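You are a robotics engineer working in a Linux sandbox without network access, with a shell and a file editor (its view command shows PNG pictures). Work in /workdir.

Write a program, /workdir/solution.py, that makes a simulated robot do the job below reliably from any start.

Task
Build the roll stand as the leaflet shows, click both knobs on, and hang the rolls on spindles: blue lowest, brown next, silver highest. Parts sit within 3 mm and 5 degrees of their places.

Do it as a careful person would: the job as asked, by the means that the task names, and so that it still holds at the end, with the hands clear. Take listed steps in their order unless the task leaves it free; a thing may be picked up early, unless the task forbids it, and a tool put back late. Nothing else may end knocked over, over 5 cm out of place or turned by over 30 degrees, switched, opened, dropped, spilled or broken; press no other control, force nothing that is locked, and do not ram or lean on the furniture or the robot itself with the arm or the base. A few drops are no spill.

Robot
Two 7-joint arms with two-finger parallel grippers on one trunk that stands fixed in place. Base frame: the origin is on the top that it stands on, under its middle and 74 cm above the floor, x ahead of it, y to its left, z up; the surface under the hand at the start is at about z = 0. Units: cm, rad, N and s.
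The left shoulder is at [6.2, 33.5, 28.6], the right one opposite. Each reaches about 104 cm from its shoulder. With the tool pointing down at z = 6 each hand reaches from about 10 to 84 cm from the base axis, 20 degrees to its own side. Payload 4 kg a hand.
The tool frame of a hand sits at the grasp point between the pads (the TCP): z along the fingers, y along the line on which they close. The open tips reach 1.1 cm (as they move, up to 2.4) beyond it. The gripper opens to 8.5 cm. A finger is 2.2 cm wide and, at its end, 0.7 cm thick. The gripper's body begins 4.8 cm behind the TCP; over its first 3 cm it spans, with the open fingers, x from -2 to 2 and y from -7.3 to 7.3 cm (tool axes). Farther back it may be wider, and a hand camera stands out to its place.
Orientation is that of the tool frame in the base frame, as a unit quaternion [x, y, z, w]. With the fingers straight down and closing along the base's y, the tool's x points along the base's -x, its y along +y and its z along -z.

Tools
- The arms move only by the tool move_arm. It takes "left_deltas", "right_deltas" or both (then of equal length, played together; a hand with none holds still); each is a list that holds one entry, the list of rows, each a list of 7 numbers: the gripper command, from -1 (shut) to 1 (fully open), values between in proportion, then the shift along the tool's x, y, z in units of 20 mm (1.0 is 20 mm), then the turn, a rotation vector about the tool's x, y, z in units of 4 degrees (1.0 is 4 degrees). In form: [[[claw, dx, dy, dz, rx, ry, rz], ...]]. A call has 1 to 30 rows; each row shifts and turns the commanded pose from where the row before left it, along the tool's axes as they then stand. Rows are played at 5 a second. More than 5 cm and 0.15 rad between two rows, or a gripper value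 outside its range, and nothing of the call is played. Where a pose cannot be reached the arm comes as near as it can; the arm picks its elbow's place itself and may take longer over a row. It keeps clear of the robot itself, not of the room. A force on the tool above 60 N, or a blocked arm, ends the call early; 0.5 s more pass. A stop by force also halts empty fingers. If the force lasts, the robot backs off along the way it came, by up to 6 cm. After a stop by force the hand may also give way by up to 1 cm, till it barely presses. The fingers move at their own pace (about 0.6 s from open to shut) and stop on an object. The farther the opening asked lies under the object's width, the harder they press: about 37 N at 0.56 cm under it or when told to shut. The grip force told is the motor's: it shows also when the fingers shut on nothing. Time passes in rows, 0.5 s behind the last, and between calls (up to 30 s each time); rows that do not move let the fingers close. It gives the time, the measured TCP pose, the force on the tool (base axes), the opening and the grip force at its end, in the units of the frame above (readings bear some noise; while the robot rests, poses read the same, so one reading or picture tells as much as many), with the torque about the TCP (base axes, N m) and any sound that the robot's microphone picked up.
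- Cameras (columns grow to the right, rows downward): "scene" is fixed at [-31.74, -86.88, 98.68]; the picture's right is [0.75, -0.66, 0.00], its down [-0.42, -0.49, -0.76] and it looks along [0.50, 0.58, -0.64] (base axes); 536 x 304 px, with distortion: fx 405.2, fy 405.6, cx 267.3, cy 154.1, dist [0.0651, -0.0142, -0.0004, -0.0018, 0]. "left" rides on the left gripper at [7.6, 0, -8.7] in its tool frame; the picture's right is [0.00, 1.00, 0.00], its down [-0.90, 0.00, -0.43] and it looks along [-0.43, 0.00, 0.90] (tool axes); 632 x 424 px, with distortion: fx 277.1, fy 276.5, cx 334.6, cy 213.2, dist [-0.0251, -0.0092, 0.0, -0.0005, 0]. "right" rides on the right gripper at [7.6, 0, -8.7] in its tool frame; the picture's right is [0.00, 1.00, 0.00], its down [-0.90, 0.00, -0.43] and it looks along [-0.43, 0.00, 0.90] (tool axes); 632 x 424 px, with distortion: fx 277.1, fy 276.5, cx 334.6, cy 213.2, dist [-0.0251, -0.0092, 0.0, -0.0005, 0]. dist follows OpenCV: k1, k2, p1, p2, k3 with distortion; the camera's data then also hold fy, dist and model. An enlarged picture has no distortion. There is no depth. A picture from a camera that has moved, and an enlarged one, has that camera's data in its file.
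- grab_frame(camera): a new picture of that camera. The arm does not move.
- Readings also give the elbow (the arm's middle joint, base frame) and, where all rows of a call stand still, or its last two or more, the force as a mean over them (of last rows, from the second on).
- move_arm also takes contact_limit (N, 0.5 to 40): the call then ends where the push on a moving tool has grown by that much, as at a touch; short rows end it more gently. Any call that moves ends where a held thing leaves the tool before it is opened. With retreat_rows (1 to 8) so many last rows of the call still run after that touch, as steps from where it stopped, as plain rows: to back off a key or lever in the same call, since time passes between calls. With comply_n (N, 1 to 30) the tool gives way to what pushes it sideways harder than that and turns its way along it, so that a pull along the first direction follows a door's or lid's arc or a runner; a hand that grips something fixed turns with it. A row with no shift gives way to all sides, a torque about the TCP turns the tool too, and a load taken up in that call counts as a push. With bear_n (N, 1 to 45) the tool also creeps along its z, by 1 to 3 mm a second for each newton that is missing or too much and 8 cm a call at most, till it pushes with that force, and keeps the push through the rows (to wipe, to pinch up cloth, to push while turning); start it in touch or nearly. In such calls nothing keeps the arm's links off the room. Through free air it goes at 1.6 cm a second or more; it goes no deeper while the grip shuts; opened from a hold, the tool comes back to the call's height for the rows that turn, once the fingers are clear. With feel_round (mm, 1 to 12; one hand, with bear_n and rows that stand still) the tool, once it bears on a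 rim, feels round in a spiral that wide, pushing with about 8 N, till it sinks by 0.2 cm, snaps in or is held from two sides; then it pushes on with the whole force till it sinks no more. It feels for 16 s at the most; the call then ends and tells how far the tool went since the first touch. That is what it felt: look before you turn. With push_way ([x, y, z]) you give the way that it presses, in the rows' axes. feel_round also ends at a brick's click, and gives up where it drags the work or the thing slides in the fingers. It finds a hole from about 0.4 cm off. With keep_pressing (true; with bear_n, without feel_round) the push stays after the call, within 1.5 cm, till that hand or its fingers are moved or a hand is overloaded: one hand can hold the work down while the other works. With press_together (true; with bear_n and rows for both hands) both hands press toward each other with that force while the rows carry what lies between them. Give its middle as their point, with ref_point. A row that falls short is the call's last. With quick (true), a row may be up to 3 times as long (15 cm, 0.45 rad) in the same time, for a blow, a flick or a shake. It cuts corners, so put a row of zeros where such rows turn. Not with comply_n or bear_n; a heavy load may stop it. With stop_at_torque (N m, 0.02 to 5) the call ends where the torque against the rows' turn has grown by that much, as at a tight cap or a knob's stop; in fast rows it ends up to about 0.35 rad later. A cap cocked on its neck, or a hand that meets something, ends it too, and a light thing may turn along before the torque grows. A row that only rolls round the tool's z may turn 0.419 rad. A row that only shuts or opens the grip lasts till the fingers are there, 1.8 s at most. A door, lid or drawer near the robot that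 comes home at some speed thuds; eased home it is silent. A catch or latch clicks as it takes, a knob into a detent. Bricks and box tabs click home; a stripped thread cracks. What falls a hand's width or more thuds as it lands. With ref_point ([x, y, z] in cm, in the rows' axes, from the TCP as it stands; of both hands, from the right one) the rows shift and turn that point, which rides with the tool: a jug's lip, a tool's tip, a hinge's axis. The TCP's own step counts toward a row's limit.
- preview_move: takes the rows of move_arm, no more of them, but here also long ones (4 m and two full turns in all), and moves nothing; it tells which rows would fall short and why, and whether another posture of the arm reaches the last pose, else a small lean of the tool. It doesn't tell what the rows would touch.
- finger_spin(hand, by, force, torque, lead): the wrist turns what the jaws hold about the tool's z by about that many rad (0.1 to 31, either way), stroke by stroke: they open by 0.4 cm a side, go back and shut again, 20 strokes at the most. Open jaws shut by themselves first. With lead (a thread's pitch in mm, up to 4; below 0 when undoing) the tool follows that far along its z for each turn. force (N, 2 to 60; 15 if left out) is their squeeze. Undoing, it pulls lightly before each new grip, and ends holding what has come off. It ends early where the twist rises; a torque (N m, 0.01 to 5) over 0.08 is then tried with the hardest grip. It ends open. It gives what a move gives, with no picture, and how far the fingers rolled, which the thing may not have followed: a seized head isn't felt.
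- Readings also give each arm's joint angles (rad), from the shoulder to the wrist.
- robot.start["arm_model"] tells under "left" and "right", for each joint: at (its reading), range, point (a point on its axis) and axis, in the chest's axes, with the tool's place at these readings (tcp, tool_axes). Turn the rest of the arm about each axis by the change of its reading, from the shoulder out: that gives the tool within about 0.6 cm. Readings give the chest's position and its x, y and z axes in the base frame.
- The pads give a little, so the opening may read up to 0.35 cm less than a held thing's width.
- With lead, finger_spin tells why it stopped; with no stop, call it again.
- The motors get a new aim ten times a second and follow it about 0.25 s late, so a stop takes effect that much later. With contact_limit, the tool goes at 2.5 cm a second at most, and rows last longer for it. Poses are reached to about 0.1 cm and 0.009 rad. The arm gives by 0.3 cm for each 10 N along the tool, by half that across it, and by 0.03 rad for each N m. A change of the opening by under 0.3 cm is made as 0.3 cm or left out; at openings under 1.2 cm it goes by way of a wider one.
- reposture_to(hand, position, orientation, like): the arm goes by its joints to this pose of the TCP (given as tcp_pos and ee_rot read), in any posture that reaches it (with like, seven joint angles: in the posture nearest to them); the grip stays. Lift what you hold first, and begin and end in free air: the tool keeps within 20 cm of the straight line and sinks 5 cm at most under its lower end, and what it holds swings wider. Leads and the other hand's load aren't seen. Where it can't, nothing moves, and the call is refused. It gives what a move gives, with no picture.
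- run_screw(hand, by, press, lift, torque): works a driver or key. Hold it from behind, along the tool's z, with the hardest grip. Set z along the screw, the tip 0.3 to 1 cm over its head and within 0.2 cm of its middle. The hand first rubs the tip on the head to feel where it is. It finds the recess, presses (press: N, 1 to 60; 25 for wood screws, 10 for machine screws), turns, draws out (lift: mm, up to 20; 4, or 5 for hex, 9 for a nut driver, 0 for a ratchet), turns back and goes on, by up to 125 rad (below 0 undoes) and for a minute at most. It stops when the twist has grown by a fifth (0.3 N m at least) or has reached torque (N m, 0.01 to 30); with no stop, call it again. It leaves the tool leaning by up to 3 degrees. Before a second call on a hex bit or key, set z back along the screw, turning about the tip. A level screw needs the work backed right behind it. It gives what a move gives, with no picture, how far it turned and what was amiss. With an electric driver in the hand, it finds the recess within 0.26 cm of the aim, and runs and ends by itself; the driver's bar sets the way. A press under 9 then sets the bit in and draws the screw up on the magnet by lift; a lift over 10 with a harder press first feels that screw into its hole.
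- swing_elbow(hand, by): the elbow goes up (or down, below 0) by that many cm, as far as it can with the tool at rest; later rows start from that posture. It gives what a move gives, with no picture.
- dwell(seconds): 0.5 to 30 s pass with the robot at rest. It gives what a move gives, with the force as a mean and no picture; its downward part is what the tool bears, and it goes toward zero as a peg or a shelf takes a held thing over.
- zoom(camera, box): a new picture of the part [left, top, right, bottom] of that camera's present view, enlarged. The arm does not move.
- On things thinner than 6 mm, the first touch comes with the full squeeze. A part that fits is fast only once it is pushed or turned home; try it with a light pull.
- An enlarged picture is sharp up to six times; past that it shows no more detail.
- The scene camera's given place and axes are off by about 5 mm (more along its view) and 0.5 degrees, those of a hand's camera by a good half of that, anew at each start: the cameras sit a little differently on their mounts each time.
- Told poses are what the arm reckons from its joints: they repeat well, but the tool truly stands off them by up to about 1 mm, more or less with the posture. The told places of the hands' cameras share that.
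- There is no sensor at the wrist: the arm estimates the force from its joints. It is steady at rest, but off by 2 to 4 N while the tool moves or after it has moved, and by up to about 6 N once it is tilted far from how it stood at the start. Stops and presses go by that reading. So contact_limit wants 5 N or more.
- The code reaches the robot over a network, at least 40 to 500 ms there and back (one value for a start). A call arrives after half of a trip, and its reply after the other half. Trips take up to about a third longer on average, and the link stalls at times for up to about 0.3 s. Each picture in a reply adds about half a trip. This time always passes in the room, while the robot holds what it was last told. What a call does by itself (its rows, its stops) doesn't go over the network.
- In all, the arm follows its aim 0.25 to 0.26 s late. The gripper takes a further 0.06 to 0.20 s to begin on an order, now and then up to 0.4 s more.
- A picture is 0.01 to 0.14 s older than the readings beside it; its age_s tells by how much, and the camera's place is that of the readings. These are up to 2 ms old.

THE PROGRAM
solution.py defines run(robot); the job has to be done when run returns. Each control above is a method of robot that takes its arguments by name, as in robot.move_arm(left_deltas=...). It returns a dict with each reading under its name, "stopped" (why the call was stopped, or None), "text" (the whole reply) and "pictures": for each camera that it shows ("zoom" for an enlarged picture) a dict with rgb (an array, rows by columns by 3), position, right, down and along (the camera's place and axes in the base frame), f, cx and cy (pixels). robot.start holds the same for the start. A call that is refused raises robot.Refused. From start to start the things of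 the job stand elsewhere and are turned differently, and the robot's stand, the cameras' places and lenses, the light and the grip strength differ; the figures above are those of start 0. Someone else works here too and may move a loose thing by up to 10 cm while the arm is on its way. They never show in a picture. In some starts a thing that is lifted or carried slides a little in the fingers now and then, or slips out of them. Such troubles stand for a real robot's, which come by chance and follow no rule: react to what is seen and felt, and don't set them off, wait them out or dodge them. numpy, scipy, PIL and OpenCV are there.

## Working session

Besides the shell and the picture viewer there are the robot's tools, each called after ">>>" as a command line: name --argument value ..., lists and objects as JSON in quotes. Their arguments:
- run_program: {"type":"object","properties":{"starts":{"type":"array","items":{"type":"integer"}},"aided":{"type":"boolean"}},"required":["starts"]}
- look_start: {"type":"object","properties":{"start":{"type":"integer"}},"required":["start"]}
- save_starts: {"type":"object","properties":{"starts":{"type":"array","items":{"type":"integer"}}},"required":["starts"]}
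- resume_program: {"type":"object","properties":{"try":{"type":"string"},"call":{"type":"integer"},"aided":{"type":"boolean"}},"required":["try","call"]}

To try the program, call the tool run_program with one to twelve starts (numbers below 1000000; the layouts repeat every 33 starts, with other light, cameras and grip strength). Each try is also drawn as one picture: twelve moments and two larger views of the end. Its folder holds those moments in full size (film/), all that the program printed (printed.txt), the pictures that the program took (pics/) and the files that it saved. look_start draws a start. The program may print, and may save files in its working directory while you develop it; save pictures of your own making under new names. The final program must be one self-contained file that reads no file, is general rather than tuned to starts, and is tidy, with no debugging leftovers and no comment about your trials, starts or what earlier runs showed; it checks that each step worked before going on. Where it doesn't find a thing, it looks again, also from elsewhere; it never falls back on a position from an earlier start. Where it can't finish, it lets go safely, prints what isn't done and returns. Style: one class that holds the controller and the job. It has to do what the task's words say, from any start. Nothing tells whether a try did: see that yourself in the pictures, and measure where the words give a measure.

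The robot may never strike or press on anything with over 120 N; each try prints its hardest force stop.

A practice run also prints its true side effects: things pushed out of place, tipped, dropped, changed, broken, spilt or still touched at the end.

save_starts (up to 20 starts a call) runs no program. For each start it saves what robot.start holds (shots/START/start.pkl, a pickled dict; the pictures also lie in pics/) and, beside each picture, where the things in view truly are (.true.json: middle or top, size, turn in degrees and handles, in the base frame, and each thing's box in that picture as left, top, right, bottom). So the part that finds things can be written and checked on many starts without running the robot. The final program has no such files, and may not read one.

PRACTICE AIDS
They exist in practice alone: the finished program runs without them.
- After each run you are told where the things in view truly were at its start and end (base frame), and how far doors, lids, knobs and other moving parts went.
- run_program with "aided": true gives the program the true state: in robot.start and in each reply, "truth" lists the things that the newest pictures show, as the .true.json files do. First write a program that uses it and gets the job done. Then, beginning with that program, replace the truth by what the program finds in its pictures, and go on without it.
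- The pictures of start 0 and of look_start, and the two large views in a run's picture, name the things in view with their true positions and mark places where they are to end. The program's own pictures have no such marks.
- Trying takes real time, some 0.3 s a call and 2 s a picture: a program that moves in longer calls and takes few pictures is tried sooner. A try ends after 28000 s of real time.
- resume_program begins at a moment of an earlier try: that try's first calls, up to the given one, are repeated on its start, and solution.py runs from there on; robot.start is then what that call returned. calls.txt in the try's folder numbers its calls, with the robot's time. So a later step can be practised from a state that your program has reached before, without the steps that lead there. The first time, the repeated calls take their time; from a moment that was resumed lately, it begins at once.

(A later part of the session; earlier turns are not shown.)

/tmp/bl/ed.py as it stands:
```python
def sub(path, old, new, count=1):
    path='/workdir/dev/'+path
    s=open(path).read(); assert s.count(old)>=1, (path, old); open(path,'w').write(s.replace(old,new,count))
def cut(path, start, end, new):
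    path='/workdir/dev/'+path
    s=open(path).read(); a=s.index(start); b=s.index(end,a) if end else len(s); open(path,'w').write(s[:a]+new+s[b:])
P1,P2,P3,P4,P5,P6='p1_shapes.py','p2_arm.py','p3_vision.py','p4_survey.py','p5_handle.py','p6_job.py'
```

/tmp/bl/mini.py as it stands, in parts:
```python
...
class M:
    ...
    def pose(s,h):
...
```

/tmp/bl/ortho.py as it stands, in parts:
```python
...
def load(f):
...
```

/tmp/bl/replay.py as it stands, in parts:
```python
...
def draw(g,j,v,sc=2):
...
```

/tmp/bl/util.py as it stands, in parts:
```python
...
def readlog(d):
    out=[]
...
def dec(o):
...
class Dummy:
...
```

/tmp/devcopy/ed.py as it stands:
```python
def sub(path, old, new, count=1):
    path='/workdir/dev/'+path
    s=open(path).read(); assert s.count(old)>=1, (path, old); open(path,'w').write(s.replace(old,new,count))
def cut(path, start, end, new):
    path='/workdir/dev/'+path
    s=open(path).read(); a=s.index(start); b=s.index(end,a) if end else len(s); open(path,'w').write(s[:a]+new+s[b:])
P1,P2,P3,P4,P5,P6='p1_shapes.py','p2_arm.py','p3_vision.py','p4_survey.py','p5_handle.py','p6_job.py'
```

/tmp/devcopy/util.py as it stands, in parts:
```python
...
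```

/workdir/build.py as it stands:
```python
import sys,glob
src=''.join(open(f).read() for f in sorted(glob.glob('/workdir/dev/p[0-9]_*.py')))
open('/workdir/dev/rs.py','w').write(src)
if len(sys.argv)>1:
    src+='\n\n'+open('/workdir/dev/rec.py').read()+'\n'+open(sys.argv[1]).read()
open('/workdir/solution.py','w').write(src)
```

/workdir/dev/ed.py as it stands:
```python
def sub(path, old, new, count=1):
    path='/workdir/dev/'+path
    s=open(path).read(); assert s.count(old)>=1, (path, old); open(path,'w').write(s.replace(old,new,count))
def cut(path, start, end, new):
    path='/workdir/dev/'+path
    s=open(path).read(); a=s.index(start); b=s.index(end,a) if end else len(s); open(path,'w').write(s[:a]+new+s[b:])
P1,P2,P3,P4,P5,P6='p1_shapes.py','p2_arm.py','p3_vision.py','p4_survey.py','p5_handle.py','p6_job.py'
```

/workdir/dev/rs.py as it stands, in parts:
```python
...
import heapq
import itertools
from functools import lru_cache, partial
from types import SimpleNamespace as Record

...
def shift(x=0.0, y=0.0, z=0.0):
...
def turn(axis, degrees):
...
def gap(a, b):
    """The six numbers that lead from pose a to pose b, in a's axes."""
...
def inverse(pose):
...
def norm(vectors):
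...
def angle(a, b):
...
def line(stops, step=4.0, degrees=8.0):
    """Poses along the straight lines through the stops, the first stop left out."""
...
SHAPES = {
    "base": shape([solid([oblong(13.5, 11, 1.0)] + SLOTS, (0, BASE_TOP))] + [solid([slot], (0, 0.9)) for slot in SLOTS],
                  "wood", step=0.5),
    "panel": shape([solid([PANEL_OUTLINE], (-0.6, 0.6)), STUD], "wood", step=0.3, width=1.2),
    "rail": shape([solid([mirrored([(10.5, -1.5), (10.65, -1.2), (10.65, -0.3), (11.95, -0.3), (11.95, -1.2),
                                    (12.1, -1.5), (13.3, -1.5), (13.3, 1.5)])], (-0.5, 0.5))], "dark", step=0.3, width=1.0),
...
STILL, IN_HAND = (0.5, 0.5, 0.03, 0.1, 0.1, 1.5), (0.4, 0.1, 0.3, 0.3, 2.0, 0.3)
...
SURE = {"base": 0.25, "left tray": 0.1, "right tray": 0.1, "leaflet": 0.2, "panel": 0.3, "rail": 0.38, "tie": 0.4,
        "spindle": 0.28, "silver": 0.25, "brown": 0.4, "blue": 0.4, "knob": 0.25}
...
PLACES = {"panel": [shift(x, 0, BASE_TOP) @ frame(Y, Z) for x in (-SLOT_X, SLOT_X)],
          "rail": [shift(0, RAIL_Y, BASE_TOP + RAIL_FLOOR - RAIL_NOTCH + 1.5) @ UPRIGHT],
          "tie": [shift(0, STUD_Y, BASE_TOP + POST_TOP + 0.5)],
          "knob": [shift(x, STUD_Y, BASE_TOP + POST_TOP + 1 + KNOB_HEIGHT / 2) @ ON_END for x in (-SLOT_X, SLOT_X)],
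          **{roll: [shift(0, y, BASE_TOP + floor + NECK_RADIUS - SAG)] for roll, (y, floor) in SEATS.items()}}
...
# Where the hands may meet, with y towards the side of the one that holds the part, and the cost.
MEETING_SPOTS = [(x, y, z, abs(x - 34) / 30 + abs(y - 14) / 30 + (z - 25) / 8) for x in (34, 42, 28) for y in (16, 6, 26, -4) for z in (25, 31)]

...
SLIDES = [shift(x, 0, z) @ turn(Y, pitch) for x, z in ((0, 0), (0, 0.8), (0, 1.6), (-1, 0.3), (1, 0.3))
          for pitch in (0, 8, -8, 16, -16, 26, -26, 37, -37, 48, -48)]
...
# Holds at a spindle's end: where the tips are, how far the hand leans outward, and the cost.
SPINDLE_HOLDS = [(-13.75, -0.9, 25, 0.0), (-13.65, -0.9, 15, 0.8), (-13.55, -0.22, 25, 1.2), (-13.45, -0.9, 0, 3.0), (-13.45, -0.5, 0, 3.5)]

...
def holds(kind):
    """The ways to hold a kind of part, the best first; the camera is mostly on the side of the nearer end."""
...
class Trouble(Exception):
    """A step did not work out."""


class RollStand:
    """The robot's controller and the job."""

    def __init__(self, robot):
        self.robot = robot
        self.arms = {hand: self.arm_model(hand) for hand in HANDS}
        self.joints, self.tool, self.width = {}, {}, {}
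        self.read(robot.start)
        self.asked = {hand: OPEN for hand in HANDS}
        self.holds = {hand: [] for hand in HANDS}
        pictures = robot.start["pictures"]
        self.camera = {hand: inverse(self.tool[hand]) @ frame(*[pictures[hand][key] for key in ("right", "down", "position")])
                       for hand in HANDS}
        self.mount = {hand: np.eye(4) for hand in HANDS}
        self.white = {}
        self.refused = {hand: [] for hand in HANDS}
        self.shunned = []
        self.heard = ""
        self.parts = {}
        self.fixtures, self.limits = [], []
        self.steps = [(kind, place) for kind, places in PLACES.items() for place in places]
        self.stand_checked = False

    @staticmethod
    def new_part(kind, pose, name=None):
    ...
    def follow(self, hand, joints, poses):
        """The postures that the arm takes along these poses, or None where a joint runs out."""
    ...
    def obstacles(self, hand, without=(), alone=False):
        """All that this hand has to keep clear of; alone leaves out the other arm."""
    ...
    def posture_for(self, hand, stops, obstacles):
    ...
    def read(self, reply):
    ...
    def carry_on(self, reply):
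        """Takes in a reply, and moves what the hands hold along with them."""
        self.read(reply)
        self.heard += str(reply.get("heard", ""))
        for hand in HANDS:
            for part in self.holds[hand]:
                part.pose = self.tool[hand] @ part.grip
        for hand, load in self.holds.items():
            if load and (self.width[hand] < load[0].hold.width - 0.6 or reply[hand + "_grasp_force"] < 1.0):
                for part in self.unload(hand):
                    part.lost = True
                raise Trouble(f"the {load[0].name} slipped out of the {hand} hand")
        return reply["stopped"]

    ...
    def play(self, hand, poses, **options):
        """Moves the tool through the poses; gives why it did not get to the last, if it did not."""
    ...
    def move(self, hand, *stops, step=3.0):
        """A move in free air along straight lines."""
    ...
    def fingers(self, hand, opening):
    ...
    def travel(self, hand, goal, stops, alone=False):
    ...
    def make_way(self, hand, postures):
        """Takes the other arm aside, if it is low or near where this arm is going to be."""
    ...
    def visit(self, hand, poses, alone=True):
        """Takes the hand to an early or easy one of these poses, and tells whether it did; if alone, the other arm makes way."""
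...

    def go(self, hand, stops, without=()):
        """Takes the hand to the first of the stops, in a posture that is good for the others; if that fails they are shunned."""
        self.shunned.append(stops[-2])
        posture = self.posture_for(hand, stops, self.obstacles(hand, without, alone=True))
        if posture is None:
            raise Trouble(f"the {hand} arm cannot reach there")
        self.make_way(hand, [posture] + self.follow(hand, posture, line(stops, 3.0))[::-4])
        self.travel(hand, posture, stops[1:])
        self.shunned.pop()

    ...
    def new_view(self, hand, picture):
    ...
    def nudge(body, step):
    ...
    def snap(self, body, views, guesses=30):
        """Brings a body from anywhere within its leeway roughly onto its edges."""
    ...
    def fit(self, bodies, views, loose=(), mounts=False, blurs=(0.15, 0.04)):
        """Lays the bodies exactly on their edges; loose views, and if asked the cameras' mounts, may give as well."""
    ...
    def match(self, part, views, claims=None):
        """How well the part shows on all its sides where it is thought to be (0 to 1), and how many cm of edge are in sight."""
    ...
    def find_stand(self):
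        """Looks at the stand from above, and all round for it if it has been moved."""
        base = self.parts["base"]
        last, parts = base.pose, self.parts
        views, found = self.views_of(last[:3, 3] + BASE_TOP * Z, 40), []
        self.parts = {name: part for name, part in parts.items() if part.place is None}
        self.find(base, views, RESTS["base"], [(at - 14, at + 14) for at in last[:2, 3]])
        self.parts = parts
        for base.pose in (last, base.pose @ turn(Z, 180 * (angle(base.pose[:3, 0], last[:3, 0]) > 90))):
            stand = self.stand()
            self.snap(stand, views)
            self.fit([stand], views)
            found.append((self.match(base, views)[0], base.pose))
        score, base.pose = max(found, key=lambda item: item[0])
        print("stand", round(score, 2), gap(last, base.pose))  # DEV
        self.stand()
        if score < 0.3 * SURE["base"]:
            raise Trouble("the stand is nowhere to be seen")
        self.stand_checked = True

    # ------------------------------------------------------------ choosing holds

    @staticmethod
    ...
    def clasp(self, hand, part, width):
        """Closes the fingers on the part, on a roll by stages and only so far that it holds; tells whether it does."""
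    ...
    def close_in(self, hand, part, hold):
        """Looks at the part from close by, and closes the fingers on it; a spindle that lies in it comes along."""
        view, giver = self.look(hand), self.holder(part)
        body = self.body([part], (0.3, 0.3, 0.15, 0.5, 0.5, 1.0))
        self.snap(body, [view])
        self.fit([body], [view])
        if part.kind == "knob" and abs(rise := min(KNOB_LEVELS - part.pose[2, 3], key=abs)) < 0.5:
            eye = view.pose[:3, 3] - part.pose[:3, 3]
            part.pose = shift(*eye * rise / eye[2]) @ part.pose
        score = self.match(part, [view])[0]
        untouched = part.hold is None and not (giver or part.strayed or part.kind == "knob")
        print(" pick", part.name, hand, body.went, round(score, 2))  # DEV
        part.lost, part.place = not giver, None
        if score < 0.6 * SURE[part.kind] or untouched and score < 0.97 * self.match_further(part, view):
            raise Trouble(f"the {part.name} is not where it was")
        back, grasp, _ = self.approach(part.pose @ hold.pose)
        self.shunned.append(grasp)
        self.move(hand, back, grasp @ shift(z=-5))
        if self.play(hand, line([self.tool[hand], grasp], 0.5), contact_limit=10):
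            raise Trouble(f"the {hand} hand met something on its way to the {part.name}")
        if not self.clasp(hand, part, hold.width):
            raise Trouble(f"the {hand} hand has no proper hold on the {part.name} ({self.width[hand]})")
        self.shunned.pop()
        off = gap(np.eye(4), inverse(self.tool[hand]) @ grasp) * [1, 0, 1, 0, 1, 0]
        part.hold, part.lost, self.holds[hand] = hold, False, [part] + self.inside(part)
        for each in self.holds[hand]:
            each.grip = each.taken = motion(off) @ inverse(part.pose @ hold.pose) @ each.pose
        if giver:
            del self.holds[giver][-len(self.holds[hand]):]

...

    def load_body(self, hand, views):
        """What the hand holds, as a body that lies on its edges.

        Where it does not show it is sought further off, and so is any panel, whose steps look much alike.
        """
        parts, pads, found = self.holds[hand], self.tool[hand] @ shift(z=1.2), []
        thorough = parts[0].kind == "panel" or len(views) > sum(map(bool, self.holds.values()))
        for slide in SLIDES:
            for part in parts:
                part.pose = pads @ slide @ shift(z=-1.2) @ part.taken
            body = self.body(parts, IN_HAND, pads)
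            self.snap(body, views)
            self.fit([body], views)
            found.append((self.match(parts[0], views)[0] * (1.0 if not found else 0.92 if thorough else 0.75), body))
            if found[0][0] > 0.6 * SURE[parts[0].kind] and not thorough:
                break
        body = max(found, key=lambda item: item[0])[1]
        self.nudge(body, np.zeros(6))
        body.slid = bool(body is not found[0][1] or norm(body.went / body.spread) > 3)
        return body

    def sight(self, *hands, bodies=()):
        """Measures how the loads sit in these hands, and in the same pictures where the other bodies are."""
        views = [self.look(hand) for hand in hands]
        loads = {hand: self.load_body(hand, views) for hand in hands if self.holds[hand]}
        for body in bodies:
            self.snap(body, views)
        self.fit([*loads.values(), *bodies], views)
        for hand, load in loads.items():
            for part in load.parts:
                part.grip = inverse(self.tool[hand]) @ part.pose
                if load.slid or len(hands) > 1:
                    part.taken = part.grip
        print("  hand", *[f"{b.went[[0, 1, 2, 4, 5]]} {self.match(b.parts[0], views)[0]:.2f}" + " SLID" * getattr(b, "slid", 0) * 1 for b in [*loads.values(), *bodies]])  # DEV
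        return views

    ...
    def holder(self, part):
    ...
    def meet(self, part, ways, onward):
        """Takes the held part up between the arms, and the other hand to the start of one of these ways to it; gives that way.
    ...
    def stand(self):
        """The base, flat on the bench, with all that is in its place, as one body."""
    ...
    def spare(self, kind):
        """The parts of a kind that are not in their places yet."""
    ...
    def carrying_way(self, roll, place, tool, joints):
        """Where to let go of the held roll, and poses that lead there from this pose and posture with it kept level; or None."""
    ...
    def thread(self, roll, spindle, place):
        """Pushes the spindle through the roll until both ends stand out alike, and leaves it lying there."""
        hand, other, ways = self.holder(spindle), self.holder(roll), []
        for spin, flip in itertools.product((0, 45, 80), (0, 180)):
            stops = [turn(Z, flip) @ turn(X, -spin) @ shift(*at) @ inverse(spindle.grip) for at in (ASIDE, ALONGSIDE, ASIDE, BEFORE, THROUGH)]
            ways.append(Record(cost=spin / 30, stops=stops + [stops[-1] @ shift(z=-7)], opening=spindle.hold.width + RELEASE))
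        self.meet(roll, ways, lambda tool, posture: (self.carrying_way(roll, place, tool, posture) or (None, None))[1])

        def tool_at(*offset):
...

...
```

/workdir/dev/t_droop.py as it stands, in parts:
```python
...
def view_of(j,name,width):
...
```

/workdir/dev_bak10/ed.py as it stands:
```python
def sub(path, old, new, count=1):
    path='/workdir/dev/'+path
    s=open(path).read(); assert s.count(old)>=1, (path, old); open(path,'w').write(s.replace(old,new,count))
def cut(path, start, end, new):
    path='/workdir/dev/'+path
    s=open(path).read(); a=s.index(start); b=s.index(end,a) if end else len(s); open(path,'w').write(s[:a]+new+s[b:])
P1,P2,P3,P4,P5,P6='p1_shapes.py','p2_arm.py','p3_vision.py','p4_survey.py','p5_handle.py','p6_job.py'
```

```bash
cd /workdir/dev; python3 - <<'E'
from ed import *
sub(P1,'import itertools\n','import itertools\nfrom contextlib import contextmanager\n')
sub(P1,'''    """A step did not work out."""
''','''    """A step did not work out."""


class Slip(Trouble):
    """A part has left the fingers."""
''')
sub(P1,'(-13.55, -0.22, 25, 1.2)','(-13.55, -0.22, 25, 2.6)')
sub(P2,'raise Trouble(f"the {load[0].name} slipped','raise Slip(f"the {load[0].name} slipped')
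cut(P2,'    def go(self, hand, stops',None,'''    @contextmanager
    def trying(self, tool):
        """Shuns this pose of the tool for the rest of the step if the attempt fails, unless a slip cut it short."""
        try:
            yield
        except (Trouble, self.robot.Refused) as trouble:
            if not isinstance(trouble, Slip):
                self.shunned.append(tool)
            raise

    def go(self, hand, stops, without=()):
        """Takes the hand to the first of the stops, in a posture that is good for the others."""
        with self.trying(stops[-2]):
            posture = self.posture_for(hand, stops, self.obstacles(hand, without, alone=True))
            if posture is None:
                raise Trouble(f"the {hand} arm cannot reach there")
            self.make_way(hand, [posture] + self.follow(hand, posture, line(stops, 3.0))[::-4])
            self.travel(hand, posture, stops[1:])
''')
cut(P5,'        self.shunned.append(grasp)\n','        off = gap(np.eye(4), inverse(self.tool[hand]) @ grasp)','''        with self.trying(grasp):
            self.move(hand, back, grasp @ shift(z=-5))
            if self.play(hand, line([self.tool[hand], grasp], 0.5), contact_limit=10):
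                raise Trouble(f"the {hand} hand met something on its way to the {part.name}")
            if not self.clasp(hand, part, hold.width):
                raise Trouble(f"the {hand} hand has no proper hold on the {part.name} ({self.width[hand]})")
''')
cut(P5,'    def load_body(self','    def sight(self','''    def load_body(self, hand, views):
        """What the hand holds, as a body that lies on its edges.

        Where it does not show it is sought further off, and so are a spindle that has sunk and any panel, whose steps look much alike.
        """
        parts, pads, found = self.holds[hand], self.tool[hand] @ shift(z=1.2), []
        thorough = parts[0].kind == "panel" or len(views) > sum(map(bool, self.holds.values()))
        for slide in SLIDES:
            for part in parts:
                part.pose = pads @ slide @ shift(z=-1.2) @ part.taken
            body = self.body(parts, IN_HAND, pads)
            self.snap(body, views)
            self.fit([body], views)
            body.slid = bool(found or norm(body.went / body.spread) > 3)
            found.append((self.match(parts[0], views)[0] * (1.0 if not found else 0.92 if thorough else 0.75), body))
            thorough = thorough or parts[0].kind == "spindle" and abs(found[0][1].went[4]) > 4
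            if found[0][0] > 0.6 * SURE[parts[0].kind] and not thorough:
                break
        body = max(found, key=lambda item: item[0])[1]
        self.nudge(body, np.zeros(6))
        return body

''')
sub(P6,'        self.stand_checked = False\n        for attempt','        self.shunned, self.stand_checked = [], False\n        for attempt')
sub(P6,'''        self.meet(roll, ways, lambda tool, posture: (self.carrying_way(roll, place, tool, posture) or (None, None))[1])
''','''        self.visit(hand, [shift(z=MEETING_HEIGHT + 2 - self.tool[hand][2, 3]) @ self.tool[hand]], alone=False)
        self.sight(hand)
        self.meet(roll, ways, lambda tool, posture: (self.carrying_way(roll, place, tool, posture) or (None, None))[1])
        self.sight(hand)
        if angle(spindle.pose[:3, 0], Z) > 105:
            raise Trouble("the spindle has sunk in the fingers, and would catch in the stand")
''')
sub(P1,'''MEETING_SPOTS = [(x, y, z, abs(x - 34) / 30 + abs(y - 14) / 30 + (z - 25) / 8) for x in (34, 42, 28) for y in (16, 6, 26, -4) for z in (25, 31)]''',
'''MEETING_HEIGHT = 25
MEETING_SPOTS = [(x, y, MEETING_HEIGHT + z, abs(x - 34) / 30 + abs(y - 14) / 30 + z / 8)
                 for x in (34, 42, 28) for y in (16, 6, 26, -4) for z in (0, 6)]''')
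E
cd ..; python3 build.py; cd dev; python3 t_droop.py | awk '$2<=10'; grep -n "shunned" p*.py
```

```text
343_right 0 [-0.19  0.01 -0.17 -0.    0.81  0.65] False 0.27 0.0
343_right 10 [-0.21  0.01 -0.32 -0.01 -0.43  0.64] True 0.28 1.8
350_right 0 [-0.17  0.01 -0.1  -0.    0.71  0.57] False 0.29 0.0
350_right 10 [-0.2   0.01 -0.1   0.03  2.48  0.6 ] True 0.29 1.8
438_right 0 [-0.17  0.   -0.16 -0.    0.17  0.26] False 0.23 0.1
438_right 10 [-0.15  0.01 -0.31 -0.02 -3.45  0.24] True 0.22 1.9
444_right 0 [-0.16 -0.   -0.13 -0.    0.61  0.24] False 0.26 0.1
444_right 10 [-0.14 -0.   -0.29 -0.02 -3.22  0.19] True 0.24 1.8
511_right 0 [-0.   -0.04 -0.19 -0.06 18.4  -0.23] True 0.4 2.0
511_right 10 [-0.01 -0.04 -0.21 -0.07 18.36 -0.23] True 0.4 1.9
518_right 0 [-1.84  0.13 -0.24  0.11 48.12  0.13] True 0.08 2.0
518_right 10 [  0.07  -0.03   0.25  -0.   -10.47  -0.05] False 0.05 1.9
520_right 0 [-2.04  0.13 -0.37  0.29 48.86  0.54] True 0.1 2.0
520_right 10 [-0.22 -0.1  -0.45 -0.01 -9.77 -0.03] False 0.06 1.9
p2_arm.py:19:        self.shunned = []
p2_arm.py:436:                self.shunned.append(tool)
p5_handle.py:20:                 + sum(2.0 for failed in self.shunned if norm(gap(failed, tool) / [1, 1, 1, 10, 10, 10]) < 2) for pose, tool in zip(poses, tools)]
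p5_handle.py:253:        tops = np.random.default_rng(len(self.shunned)).choice(tops[rises > rises.max() - 0.1], 6)
p6_job.py:417:        self.shunned, self.stand_checked = [], False
```

```bash
cd /workdir/dev; python3 - <<'E'
from ed import *
sub(P6,'''        self.visit(hand, [shift(z=MEETING_HEIGHT + 2 - self.tool[hand][2, 3]) @ self.tool[hand]], alone=False)
        self.sight(hand)
''','')
sub(P6,'''        hand, other, ways = self.holder(spindle), self.holder(roll), []
''','''        hand, other, ways = self.holder(spindle), self.holder(roll), []
        self.visit(hand, [shift(z=MEETING_HEIGHT + 2 - self.tool[hand][2, 3]) @ self.tool[hand]], alone=False)
        self.sight(hand)
''')
E
cat replay.py; grep -c "^stand " ../runs/02[6-9]*/verbose.txt ../runs/030*/verbose.txt; grep -h "^stand " ../runs/02[6-9]*/verbose.txt | head -40
```

```text
"""Replays a logged run through its own solution.py and draws what the program believed on each picture: /tmp/ov/<run>_<call>.png"""
import sys, os, pickle, cv2, numpy as np, runpy, io, contextlib
sys.path.insert(0,'/workdir/dev')
from util import readlog, dec
def replay(d, first=0, last=10**6, code=None, each=None):
    L=readlog('/workdir/runs/'+d); os.makedirs('/tmp/ov',exist_ok=True); os.chdir('/tmp/ov')
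    G=runpy.run_path(code or f'/workdir/runs/{d}/solution.py'); g=G['run'].__globals__; R=g['RollStand']; state={}
    class Done(BaseException): pass
    class Player:
        class Refused(Exception): pass
        def __init__(s,r): s.start=dec(L[0][2]); s.n=0; s.t0=0; s.sim=0
        def __getattr__(s,n):
            def f(**k):
                flush(); s.n+=1
                if s.n>=len(L) or s.n>last: raise Done
                assert L[s.n][0]==n,(s.n,n,L[s.n][0])
                if isinstance(L[s.n][2],str): raise s.Refused(L[s.n][2])
                return dec(L[s.n][2])
            return f
    def flush():
        if 'v' in state:
            j,v,n=state.pop('v')
            if n>=first:
                if each: each(g,j,v,n)
                cv2.imwrite(f'/tmp/ov/{d}_{n}.png',draw(g,j,v))
    look=R.look
    def spy(j,*a,**k):
        v=look(j,*a,**k); state['v']=(j,v,j.robot.n); return v
    R.look=spy; g['Rec']=Player; g['dump']=lambda *a:None
    try: G['run'](None)
    except Done: pass
    except Exception as e: print('ended:',repr(e))
    flush()
def draw(g,j,v,sc=2):
    im=np.uint8(np.clip(255*(v.image/255)**.7,0,255))[...,::-1].copy(); im=cv2.resize(im,None,fx=sc,fy=sc,interpolation=cv2.INTER_CUBIC)
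    for p in j.parts.values():
        e=g['outline'](p,v,j.parts.values())
        for (u,w),r in zip((e.pixels+.5)*sc-.5,e.rim): cv2.circle(im,(int(u*16),int(w*16)),14,(0,255,0) if r else (255,0,255),-1,cv2.LINE_AA,4)
    return im
if __name__=='__main__':
    with contextlib.redirect_stdout(io.StringIO()) as out: replay(sys.argv[1],*map(int,sys.argv[2:4]))
    print(out.getvalue()[-200:])
../runs/026_start172/verbose.txt:9
../runs/026_start173/verbose.txt:13
../runs/027_start204/verbose.txt:6
../runs/027_start213/verbose.txt:3
../runs/027_start224/verbose.txt:1
../runs/027_start226/verbose.txt:1
../runs/028_start234/verbose.txt:1
../runs/028_start243/verbose.txt:3
../runs/028_start247/verbose.txt:2
../runs/028_start249/verbose.txt:0
../runs/029_start270/verbose.txt:11
../runs/029_start278/verbose.txt:2
../runs/029_start287/verbose.txt:0
../runs/029_start292/verbose.txt:0
../runs/030_start270/verbose.txt:3
stand 0.33 [ 0.05  0.05  0.1  -0.06  0.13 -0.17]
stand 0.31 [-0.01 -0.04  0.03 -0.22  0.28  0.03]
stand 0.32 [ 0.04  0.04  0.08 -0.1   0.18 -0.04]
stand 0.31 [-0.03  0.04  0.1  -0.52  0.18  0.14]
stand 0.33 [-0.    0.02  0.12 -0.38  0.17 -0.  ]
stand 0.32 [-0.   -0.03  0.13 -0.55  0.2  -0.05]
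stand 0.33 [ 0.11 -0.06  0.16 -0.46  0.09 -0.08]
stand 0.2 [-0.04  0.01  0.07 -0.61  0.24 -0.07]
stand 0.28 [-0.03  0.06  0.14 -0.46  0.16 -0.14]
stand 0.32 [0.04 0.04 0.08 0.21 0.13 0.25]
stand 0.32 [ 0.03  0.02  0.   -0.3   0.16  0.13]
stand 0.32 [ 0.05  0.1   0.12  0.06  0.02 -0.05]
stand 0.23 [ 0.05 -0.06  0.04  0.   -0.12 -0.03]
stand 0.33 [-0.05  0.09  0.09  0.12  0.06  0.06]
stand 0.32 [-0.11 -0.08 -0.02 -0.12  0.29 -0.09]
stand 0.28 [ 0.03  0.05  0.15  0.37 -0.1   0.23]
stand 0.28 [-0.06 -0.03  0.12  0.27  0.05 -0.03]
stand 0.28 [ 0.01  0.    0.14  0.32 -0.    0.02]
stand 0.27 [-0.01 -0.02  0.12  0.24  0.05 -0.04]
stand 0.28 [-0.01  0.01  0.07  0.16  0.15  0.07]
stand 0.26 [ 0.02  0.01  0.1   0.21  0.02 -0.  ]
stand 0.29 [-0.02 -0.03  0.12  0.22  0.04  0.05]
stand 0.49 [-0.16  0.06  0.07 -0.09  0.12  0.29]
stand 0.37 [ 0.1   0.21  0.01  0.13 -0.04 -0.18]
stand 0.39 [ 0.07  0.21  0.05  0.2  -0.01 -0.12]
stand 0.38 [ 0.12  0.21  0.03  0.11  0.15 -0.26]
stand 0.24 [ 0.01  0.04  0.03 -0.23 -0.12 -0.22]
stand 0.27 [-0.08 -0.04  0.13  0.04  0.37  0.72]
stand 0.59 [-0.06 -0.03  0.02 -0.04 -0.05 -0.04]
stand 0.6 [-0.01  0.03  0.03 -0.01 -0.1   0.05]
stand 0.33 [-0.01  0.    0.04 -0.03 -0.13  0.1 ]
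stand 0.45 [-0.14  0.08  0.08  0.   -0.22 -0.23]
stand 0.28 [ 0.    0.09  0.03 -0.2  -0.01 -0.01]
stand 0.6 [ 6.29 -0.54  0.01 -0.   -0.11  0.31]
stand 0.31 [-0.11 -0.09  0.06 -0.21 -0.26 -0.08]
stand 0.3 [-0.02  0.02  0.03 -0.18 -0.24 -0.01]
stand 0.3 [ 0.02 -0.02  0.04 -0.24 -0.23  0.03]
stand 0.4 [-0.03  0.    0.08 -0.21 -0.11 -0.15]
stand 0.25 [ 0.07 -0.04  0.11 -0.23 -0.35 -0.1 ]
stand 0.29 [-0.08  0.05  0.07 -0.   -0.21 -0.05]
```

```bash
cd /workdir; python3 build.py; cd dev; cat > t_apart.py <<'E'
from util import *
import glob,re
from multiprocessing import Pool
def load(path):
    k,d=pickle.load(open(path,'rb')); j=RollStand.__new__(RollStand); vars(j).update(d)
    for p in j.parts.values(): p.shape=SHAPES[p.kind]
    return j
def one(d):
    L=readlog(d); cks=sorted(int(re.findall(r'ck_(\d+)',f)[0]) for f in glob.glob(d+'/ck_*.pkl')); out=[]
    for n,(name,k,o) in enumerate(L):
        if name!='grab_frame': continue
        c=max([c for c in cks if c<=n],default=None)
        if c is None: continue
        pic=o['pictures'][k['camera']]
        j=load(f'{d}/ck_{c}.pkl')
        if not j.parts or j.parts['tie'].place is None: continue
        at=j.parts['base'].pose[:3,3]+2*Z; ray=at-pic['position']
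        if not(38<norm(ray)<48 and angle(ray,np.array(pic['along']))<4): continue
        j.read(o); v=j.new_view(k['camera'],dec(o)['pictures'][k['camera']]); s=j.stand(); j.snap(s,[v]); j.fit([s],[v])
        out.append(f"{n} w{j.width[k['camera']]:.1f} "+' '.join('%.2f/%d'%j.match(j.parts[q],[v]) for q in ('tie','knob 1','knob 2','rail')))
    return d+'\n  '+'\n  '.join(out)
if __name__=='__main__':
    with Pool(2) as p:
        for s in p.imap(one,sorted(glob.glob('/workdir/runs/02[6-9]*'))): print(s,flush=True)
E
timeout 550 python3 t_apart.py
```

```text
multiprocessing.pool.RemoteTraceback: 
"""
Traceback (most recent call last):
  File "/workdir/dev/t_apart.py", line 19, in one
    j.read(o); v=j.new_view(k['camera'],dec(o)['pictures'][k['camera']]); s=j.stand(); j.snap(s,[v]); j.fit([s],[v])
    ~~~~~~^^^
  File "/workdir/dev/rs.py", line 891, in read
    self.joints[hand] = np.array(reply[hand + "_joint angles"])
                                 ~~~~~^^^^^^^^^^^^^^^^^^^^^^^^
KeyError: 'left_joint angles'
"""

The above exception was the direct cause of the following exception:

Traceback (most recent call last):
  File "/workdir/dev/t_apart.py", line 24, in <module>
    for s in p.imap(one,sorted(glob.glob('/workdir/runs/02[6-9]*'))): print(s,flush=True)
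             ~~~~~~^^^^^^^^^^^^^^^^^^^^^^^^^^^^^^^^^^^^^^^^^^^^^^^^^
KeyError: 'left_joint angles'
```

```bash
cd /workdir/dev; sed -i "s/j.read(o); v=/j.read(next(r for _,_,r in L[n::-1] if 'left_joint angles' in r)); v=/" t_apart.py; timeout 550 python3 t_apart.py
```

```text
/workdir/runs/026_start172
  188 w8.5 0.49/43 0.00/0 0.00/0 0.49/36
  190 w8.5 0.50/29 0.06/9 0.00/0 0.41/66
  223 w8.5 0.52/29 0.07/9 0.00/0 0.42/66
  225 w8.5 0.48/42 0.03/12 0.00/0 0.57/55
  249 w8.5 0.48/42 0.03/12 0.00/0 0.57/55
  251 w8.5 0.52/32 0.05/12 0.00/0 0.42/66
  279 w8.5 0.42/32 0.06/12 0.00/0 0.42/65
  281 w8.5 0.43/41 0.05/11 0.00/0 0.54/36
  309 w8.5 0.44/32 0.04/12 0.00/0 0.41/66
  311 w8.5 0.41/41 0.03/11 0.00/0 0.55/36
  331 w4.7 0.46/36 0.03/12 0.00/0 0.39/51
  333 w4.7 0.43/38 0.04/9 0.00/0 0.51/38
  449 w8.5 0.41/51 0.39/3 0.43/7 0.52/55
  451 w8.5 0.57/30 0.43/8 0.00/0 0.35/66
  499 w8.5 0.39/41 0.35/2 0.00/0 0.54/45
  501 w8.5 0.51/29 0.40/9 0.00/0 0.42/66
  539 w8.5 0.55/29 0.42/9 0.00/0 0.42/65
  541 w8.5 0.43/36 0.32/3 0.00/0 0.54/36
/workdir/runs/026_start173
  159 w8.5 0.52/54 0.10/1 0.01/10 0.53/36
  161 w8.5 0.60/29 0.43/13 0.00/0 0.45/65
  275 w8.5 0.47/49 0.00/0 0.40/8 0.54/36
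  277 w8.5 0.61/30 0.47/8 0.00/0 0.33/65
  300 w8.5 0.49/50 0.00/0 0.37/7 0.50/36
  302 w8.5 0.58/26 0.44/8 0.00/0 0.41/65
  329 w3.4 0.50/50 0.00/0 0.40/11 0.55/21
  379 w8.5 0.52/50 0.00/0 0.32/6 0.54/36
  381 w8.5 0.61/26 0.38/8 0.00/0 0.45/65
  458 w8.5 0.42/40 0.00/0 0.45/1 0.52/36
  460 w8.5 0.63/26 0.35/8 0.00/0 0.43/65
  508 w8.5 0.44/49 0.00/0 0.40/8 0.56/36
  510 w8.5 0.59/26 0.45/8 0.00/0 0.45/65
  616 w8.5 0.53/50 0.00/0 0.43/7 0.53/36
  618 w8.5 0.58/26 0.39/8 0.00/0 0.44/65
  634 w8.5 0.59/26 0.38/8 0.00/0 0.44/65
  636 w8.5 0.53/50 0.00/0 0.41/7 0.55/36
  640 w8.5 0.53/50 0.00/0 0.37/6 0.54/36
  642 w8.5 0.60/26 0.38/8 0.00/0 0.45/65
  646 w8.5 0.57/26 0.38/8 0.00/0 0.44/65
  648 w8.5 0.54/51 0.00/0 0.42/7 0.54/36
  652 w8.5 0.53/50 0.00/0 0.39/7 0.54/36
  654 w8.5 0.57/26 0.38/8 0.00/0 0.45/65
  658 w8.5 0.57/26 0.39/8 0.00/0 0.44/65
  660 w8.5 0.54/51 0.00/0 0.45/7 0.52/36
  664 w8.5 0.54/50 0.00/0 0.35/6 0.54/36
  666 w8.5 0.59/26 0.37/8 0.00/0 0.44/65
/workdir/runs/027_start204
  462 w8.5 0.46/52 0.16/2 0.40/11 0.66/42
  464 w8.5 0.49/47 0.40/10 0.13/3 0.71/55
  486 w8.5 0.46/53 0.22/3 0.37/11 0.69/51
  488 w8.5 0.50/47 0.42/11 0.16/3 0.71/55
/workdir/runs/027_start213
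  321 w8.5 0.37/57 0.34/11 0.36/8 0.42/64
  323 w8.5 0.34/55 0.28/5 0.31/11 0.57/32
/workdir/runs/027_start224
  
/workdir/runs/027_start226
  233 w8.5 0.50/51 0.35/12 0.31/12 0.41/55
  235 w8.5 0.52/49 0.34/9 0.20/3 0.36/65
/workdir/runs/028_start234
  322 w2.2 0.46/41 0.32/10 0.00/0 0.49/38
  444 w2.2 0.41/46 0.00/0 0.39/12 0.43/55
/workdir/runs/028_start243
  292 w8.5 0.49/47 0.00/0 0.30/12 0.48/36
  294 w8.5 0.60/42 0.46/8 0.00/0 0.42/65
  305 w8.5 0.51/47 0.00/0 0.32/11 0.51/36
  307 w8.5 0.60/42 0.46/8 0.00/0 0.41/66
  318 w8.5 0.51/46 0.00/0 0.30/11 0.50/36
  320 w8.5 0.59/43 0.46/8 0.00/0 0.41/65
/workdir/runs/028_start247
  310 w8.5 0.52/47 0.27/1 0.45/11 0.74/53
  312 w8.5 0.50/46 0.48/11 0.25/2 0.74/55
  365 w4.2 0.25/39 0.48/11 0.01/2 0.29/55
  367 w4.2 0.26/37 0.00/1 0.46/11 0.30/55
/workdir/runs/028_start249
  
/workdir/runs/029_start270
  399 w8.5 0.52/50 0.37/11 0.19/1 0.68/40
  401 w8.5 0.49/45 0.16/2 0.39/8 0.68/55
  423 w8.5 0.51/51 0.37/11 0.21/2 0.69/50
  425 w8.5 0.49/45 0.17/2 0.40/8 0.69/55
  497 w8.5 0.51/46 0.16/2 0.42/9 0.71/55
  499 w8.5 0.52/51 0.36/11 0.19/2 0.68/40
  537 w8.5 0.52/48 0.16/3 0.47/11 0.73/55
  539 w8.5 0.52/50 0.37/11 0.27/1 0.65/37
  582 w8.5 0.53/51 0.36/11 0.20/2 0.66/38
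  584 w8.5 0.51/45 0.14/2 0.47/11 0.71/55
  614 w8.5 0.51/50 0.37/11 0.28/1 0.67/39
  616 w8.5 0.51/45 0.15/2 0.45/10 0.73/55
  646 w8.5 0.52/51 0.37/11 0.20/2 0.66/37
  649 w8.5 0.51/46 0.13/2 0.46/11 0.71/55
  677 w8.5 0.53/48 0.37/11 0.13/0 0.70/43
  679 w8.5 0.51/46 0.15/2 0.45/10 0.73/55
  707 w8.5 0.53/50 0.37/11 0.29/1 0.63/33
  710 w8.5 0.52/46 0.10/2 0.41/9 0.73/55
  739 w8.5 0.53/49 0.37/11 0.22/1 0.71/45
  741 w8.5 0.52/45 0.14/2 0.43/9 0.73/55
  771 w8.5 0.52/50 0.36/11 0.13/1 0.63/34
  773 w8.5 0.51/46 0.14/2 0.43/9 0.72/55
/workdir/runs/029_start278
  209 w8.5 0.52/58 0.01/9 0.44/11 0.67/32
  211 w8.5 0.53/55 0.00/0 0.30/5 0.72/55
  375 w4.1 0.28/42 0.49/12 0.01/5 0.23/55
  377 w4.1 0.31/41 0.01/4 0.49/11 0.31/36
/workdir/runs/029_start287
  
/workdir/runs/029_start292
  
```

```bash
cd /workdir/dev; python3 - <<'E'
from ed import *
sub(P4,'''            raise Trouble("the stand is nowhere to be seen")
''','''            raise Trouble("the stand is nowhere to be seen")
        score, seen = self.match(parts["tie"], views)
        if not self.spare("tie") and seen > 15 and score < 0.3 * SURE["tie"]:
            raise Trouble("the stand has come apart, and its parts are no longer in their places")
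''')
E
cd ..; python3 build.py; cd dev; cat > t_apart2.py <<'E'
from t_droop import *
j=RollStand(Dummy(start)); view_of(j,'005_right',8.5)
for kind,places in PLACES.items():
    for k,place in enumerate(places):
        if kind!='blue': p=j.parts[kind if kind=='tie' else kind+str(k)]=j.new_part(kind,np.eye(4)); p.place=place
j.parts['base']=j.new_part('base',shift(33.6,6.0)@turn(Z,180))
for names in (['476_left','490_left'],['548_right','550_right'],['553_right','555_right']):
    j.parts['base'].pose=shift(33.6,6.0)@turn(Z,180)
    vs=[view_of(j,n,8.5) for n in names]; s=j.stand(); j.snap(s,vs); j.fit([s],vs); j.stand()
    print(names,j.match(j.parts['base'],vs),j.match(j.parts['tie'],vs))
E
python3 t_apart2.py; (timeout 570 python3 t_blind.py 13 0 7 20 24 29 > /tmp/blind.txt; cat /tmp/blind.txt)
```

```text
['476_left', '490_left'] (np.float64(0.27236543234038313), np.float64(88.0)) (np.float64(0.07374384196116696), np.float64(86.9099999999999))
['548_right', '550_right'] (np.float64(0.14240119763248668), np.float64(114.5)) (np.float64(0.01145180950274447), np.float64(56.96999999999994))
['553_right', '555_right'] (np.float64(0.12974987466644086), np.float64(149.74999999999986)) (np.float64(0.021688687071511857), np.float64(16.740000000000002))
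13 OK t=384 rep=4 cpu=251 | paL1.6 paL1.0 raR0.7 tiR0.8 knL0.9 knR3.3 siL6.2 spR1.9 brL2.0 spR1.9 blL4.3 spR1.9 | ['63.0 0.3', '45.0 0.3', '20.0 2.5'] ['15 15 90', '0 15 90', '0 15 90']
0 OK t=423 rep=5 cpu=250 | paL1.8 paL1.2 raR0.7 tiR0.9 knR1.0 knL3.8 siR4.2 spL2.3 brL3.0 spR2.0 blL4.1 spR1.9 | ['54.0 0.3', '27.0 0.3', '20.0 2.5'] ['0 15 -90', '0 15 90', '0 15 90']
7 OK t=446 rep=5 cpu=237 | paL2.0 paL1.5 raR0.7 tiR0.4 knR1.9 knR6.2 siR4.9 spL1.9 brL2.5 spR2.1 blL4.6 spR2.2 | ['45.0 0.3', '35.0 0.3', '20.0 2.5'] ['0 15 -90', '0 15 90', '0 15 90']
20 OK t=415 rep=4 cpu=207 | paL2.1 paL1.6 raR0.7 tiR0.9 knR1.0 knL1.5 siL8.5 spR1.9 brL2.0 spR2.1 blL4.3 spR2.1 | ['63.0 0.3', '45.0 0.3', '20.0 2.5'] ['15 15 90', '0 15 90', '0 15 90']
```

```bash
cd /workdir/dev; sed -i "s/view_of(j,n,8.5) for n in names/view_of(j,n,{'476_left':4.9,'490_left':2.2}.get(n,8.5)) for n in names/" t_apart2.py; cat >> t_apart2.py <<'E'
    from replay import draw
    import rs
    cv2.imwrite('/tmp/ap_%s.png'%names[0],np.hstack([draw(vars(rs),j,v,1) for v in vs]))
E
python3 t_apart2.py; pkill -f t_blind; python3 ../mont.py /tmp/m5.png 1 1 /tmp/ap_476_left.png /tmp/ap_548_right.png
```

```text
['476_left', '490_left'] (np.float64(0.2730655696247901), np.float64(88.0)) (np.float64(0.10026876190320179), np.float64(35.129999999999974))
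['548_right', '550_right'] (np.float64(0.1432951290295642), np.float64(107.5)) (np.float64(0.012057884233471984), np.float64(58.91999999999993))
['553_right', '555_right'] (np.float64(0.13030736008565494), np.float64(149.74999999999986)) (np.float64(0.021794018255460578), np.float64(16.740000000000002))
```

View /tmp/m5.png

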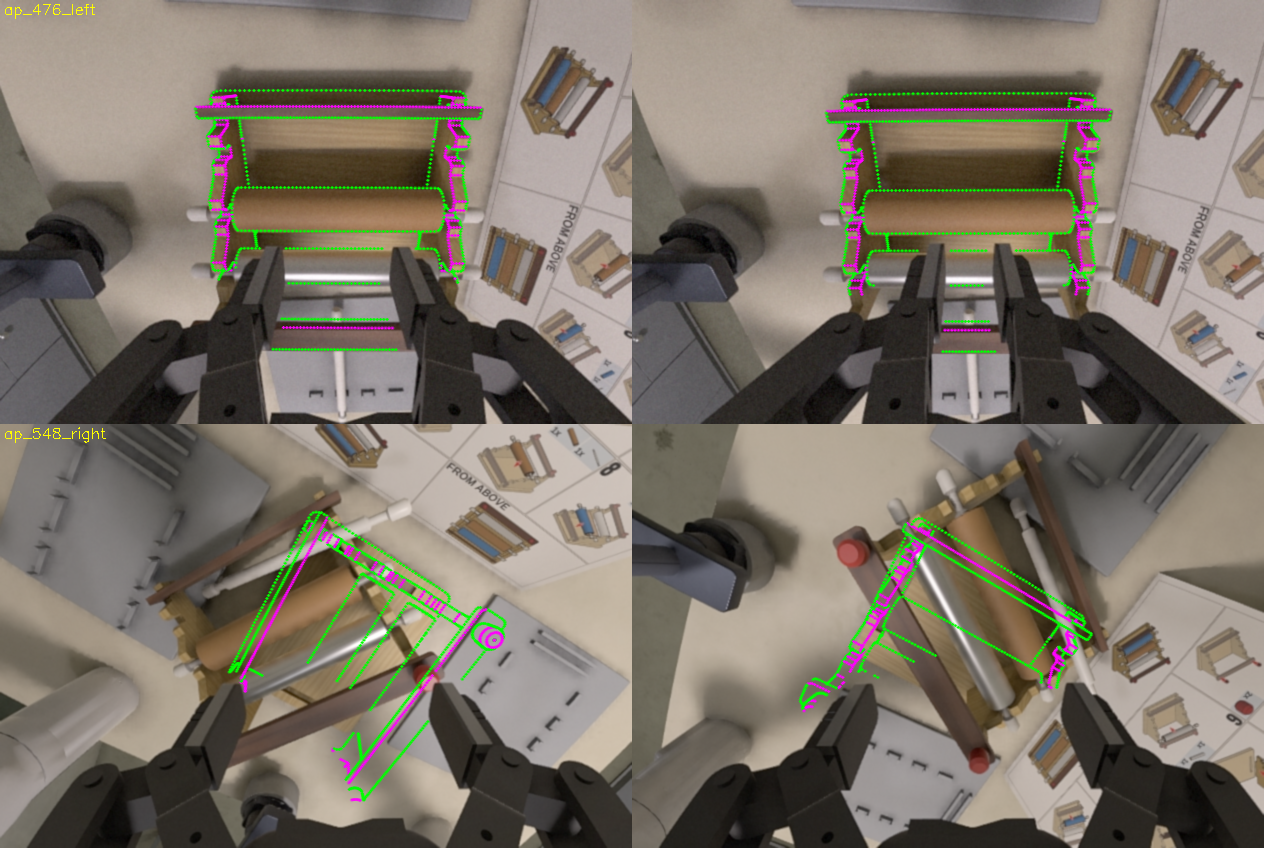

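```bash
cd /workdir/dev; python3 - <<'E'
from ed import *
sub(P4,'score < 0.3 * SURE["tie"]','score < 0.15 * SURE["tie"]')
E
cd ..; python3 build.py && python3 final.py; diff final_v1.py solution.py
```

```text
unused function __init__
2398 lines, longest 152
8a9
> from contextlib import contextmanager
357c358,360
< MEETING_SPOTS = [(x, y, z, abs(x - 34) / 30 + abs(y - 14) / 30 + (z - 25) / 8) for x in (34, 42, 28) for y in (16, 6, 26, -4) for z in (25, 31)]
---
> MEETING_HEIGHT = 25
> MEETING_SPOTS = [(x, y, MEETING_HEIGHT + z, abs(x - 34) / 30 + abs(y - 14) / 30 + z / 8)
>                  for x in (34, 42, 28) for y in (16, 6, 26, -4) for z in (0, 6)]
424c427
< SPINDLE_HOLDS = [(-13.75, -0.9, 25, 0.0), (-13.65, -0.9, 15, 0.8), (-13.55, -0.22, 25, 1.2), (-13.45, -0.9, 0, 3.0), (-13.45, -0.5, 0, 3.5)]
---
> SPINDLE_HOLDS = [(-13.75, -0.9, 25, 0.0), (-13.65, -0.9, 15, 0.8), (-13.55, -0.22, 25, 2.6), (-13.45, -0.9, 0, 3.0), (-13.45, -0.5, 0, 3.5)]
689a693,696
> class Slip(Trouble):
>     """A part has left the fingers."""
> 
> 
901c908
<                 raise Trouble(f"the {load[0].name} slipped out of the {hand} hand")
---
>                 raise Slip(f"the {load[0].name} slipped out of the {hand} hand")
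1114a1122,1131
>     @contextmanager
>     def trying(self, tool):
>         """Shuns this pose of the tool for the rest of the step if the attempt fails, unless a slip cut it short."""
>         try:
>             yield
>         except (Trouble, self.robot.Refused) as trouble:
>             if not isinstance(trouble, Slip):
>                 self.shunned.append(tool)
>             raise
> 
1116,1123c1133,1139
<         """Takes the hand to the first of the stops, in a posture that is good for the others; if that fails they are shunned."""
<         self.shunned.append(stops[-2])
<         posture = self.posture_for(hand, stops, self.obstacles(hand, without, alone=True))
<         if posture is None:
<             raise Trouble(f"the {hand} arm cannot reach there")
<         self.make_way(hand, [posture] + self.follow(hand, posture, line(stops, 3.0))[::-4])
<         self.travel(hand, posture, stops[1:])
<         self.shunned.pop()
---
>         """Takes the hand to the first of the stops, in a posture that is good for the others."""
>         with self.trying(stops[-2]):
>             posture = self.posture_for(hand, stops, self.obstacles(hand, without, alone=True))
>             if posture is None:
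>                 raise Trouble(f"the {hand} arm cannot reach there")
>             self.make_way(hand, [posture] + self.follow(hand, posture, line(stops, 3.0))[::-4])
>             self.travel(hand, posture, stops[1:])
1563a1580,1582
>         score, seen = self.match(parts["tie"], views)
>         if not self.spare("tie") and seen > 15 and score < 0.15 * SURE["tie"]:
>             raise Trouble("the stand has come apart, and its parts are no longer in their places")
1658,1664c1677,1682
<         self.shunned.append(grasp)
<         self.move(hand, back, grasp @ shift(z=-5))
<         if self.play(hand, line([self.tool[hand], grasp], 0.5), contact_limit=10):
<             raise Trouble(f"the {hand} hand met something on its way to the {part.name}")
<         if not self.clasp(hand, part, hold.width):
<             raise Trouble(f"the {hand} hand has no proper hold on the {part.name} ({self.width[hand]})")
<         self.shunned.pop()
---
>         with self.trying(grasp):
>             self.move(hand, back, grasp @ shift(z=-5))
>             if self.play(hand, line([self.tool[hand], grasp], 0.5), contact_limit=10):
>                 raise Trouble(f"the {hand} hand met something on its way to the {part.name}")
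>             if not self.clasp(hand, part, hold.width):
>                 raise Trouble(f"the {hand} hand has no proper hold on the {part.name} ({self.width[hand]})")
1710c1728
<         Where it does not show it is sought further off, and so is any panel, whose steps look much alike.
---
>         Where it does not show it is sought further off, and so are a spindle that has sunk and any panel, whose steps look much alike.
1719a1738
>             body.slid = bool(found or norm(body.went / body.spread) > 3)
1720a1740
>             thorough = thorough or parts[0].kind == "spindle" and abs(found[0][1].went[4]) > 4
1725d1744
<         body.slid = bool(body is not found[0][1] or norm(body.went / body.spread) > 3)
2214a2234,2235
>         self.visit(hand, [shift(z=MEETING_HEIGHT + 2 - self.tool[hand][2, 3]) @ self.tool[hand]], alone=False)
>         self.sight(hand)
2218a2240,2242
>         self.sight(hand)
>         if angle(spindle.pose[:3, 0], Z) > 105:
>             raise Trouble("the spindle has sunk in the fingers, and would catch in the stand")
2332c2356
<         self.stand_checked = False
---
>         self.shunned, self.stand_checked = [], False
```

```bash
cd /workdir; cp solution.py final_v2.py
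```

```text
(no output)
```

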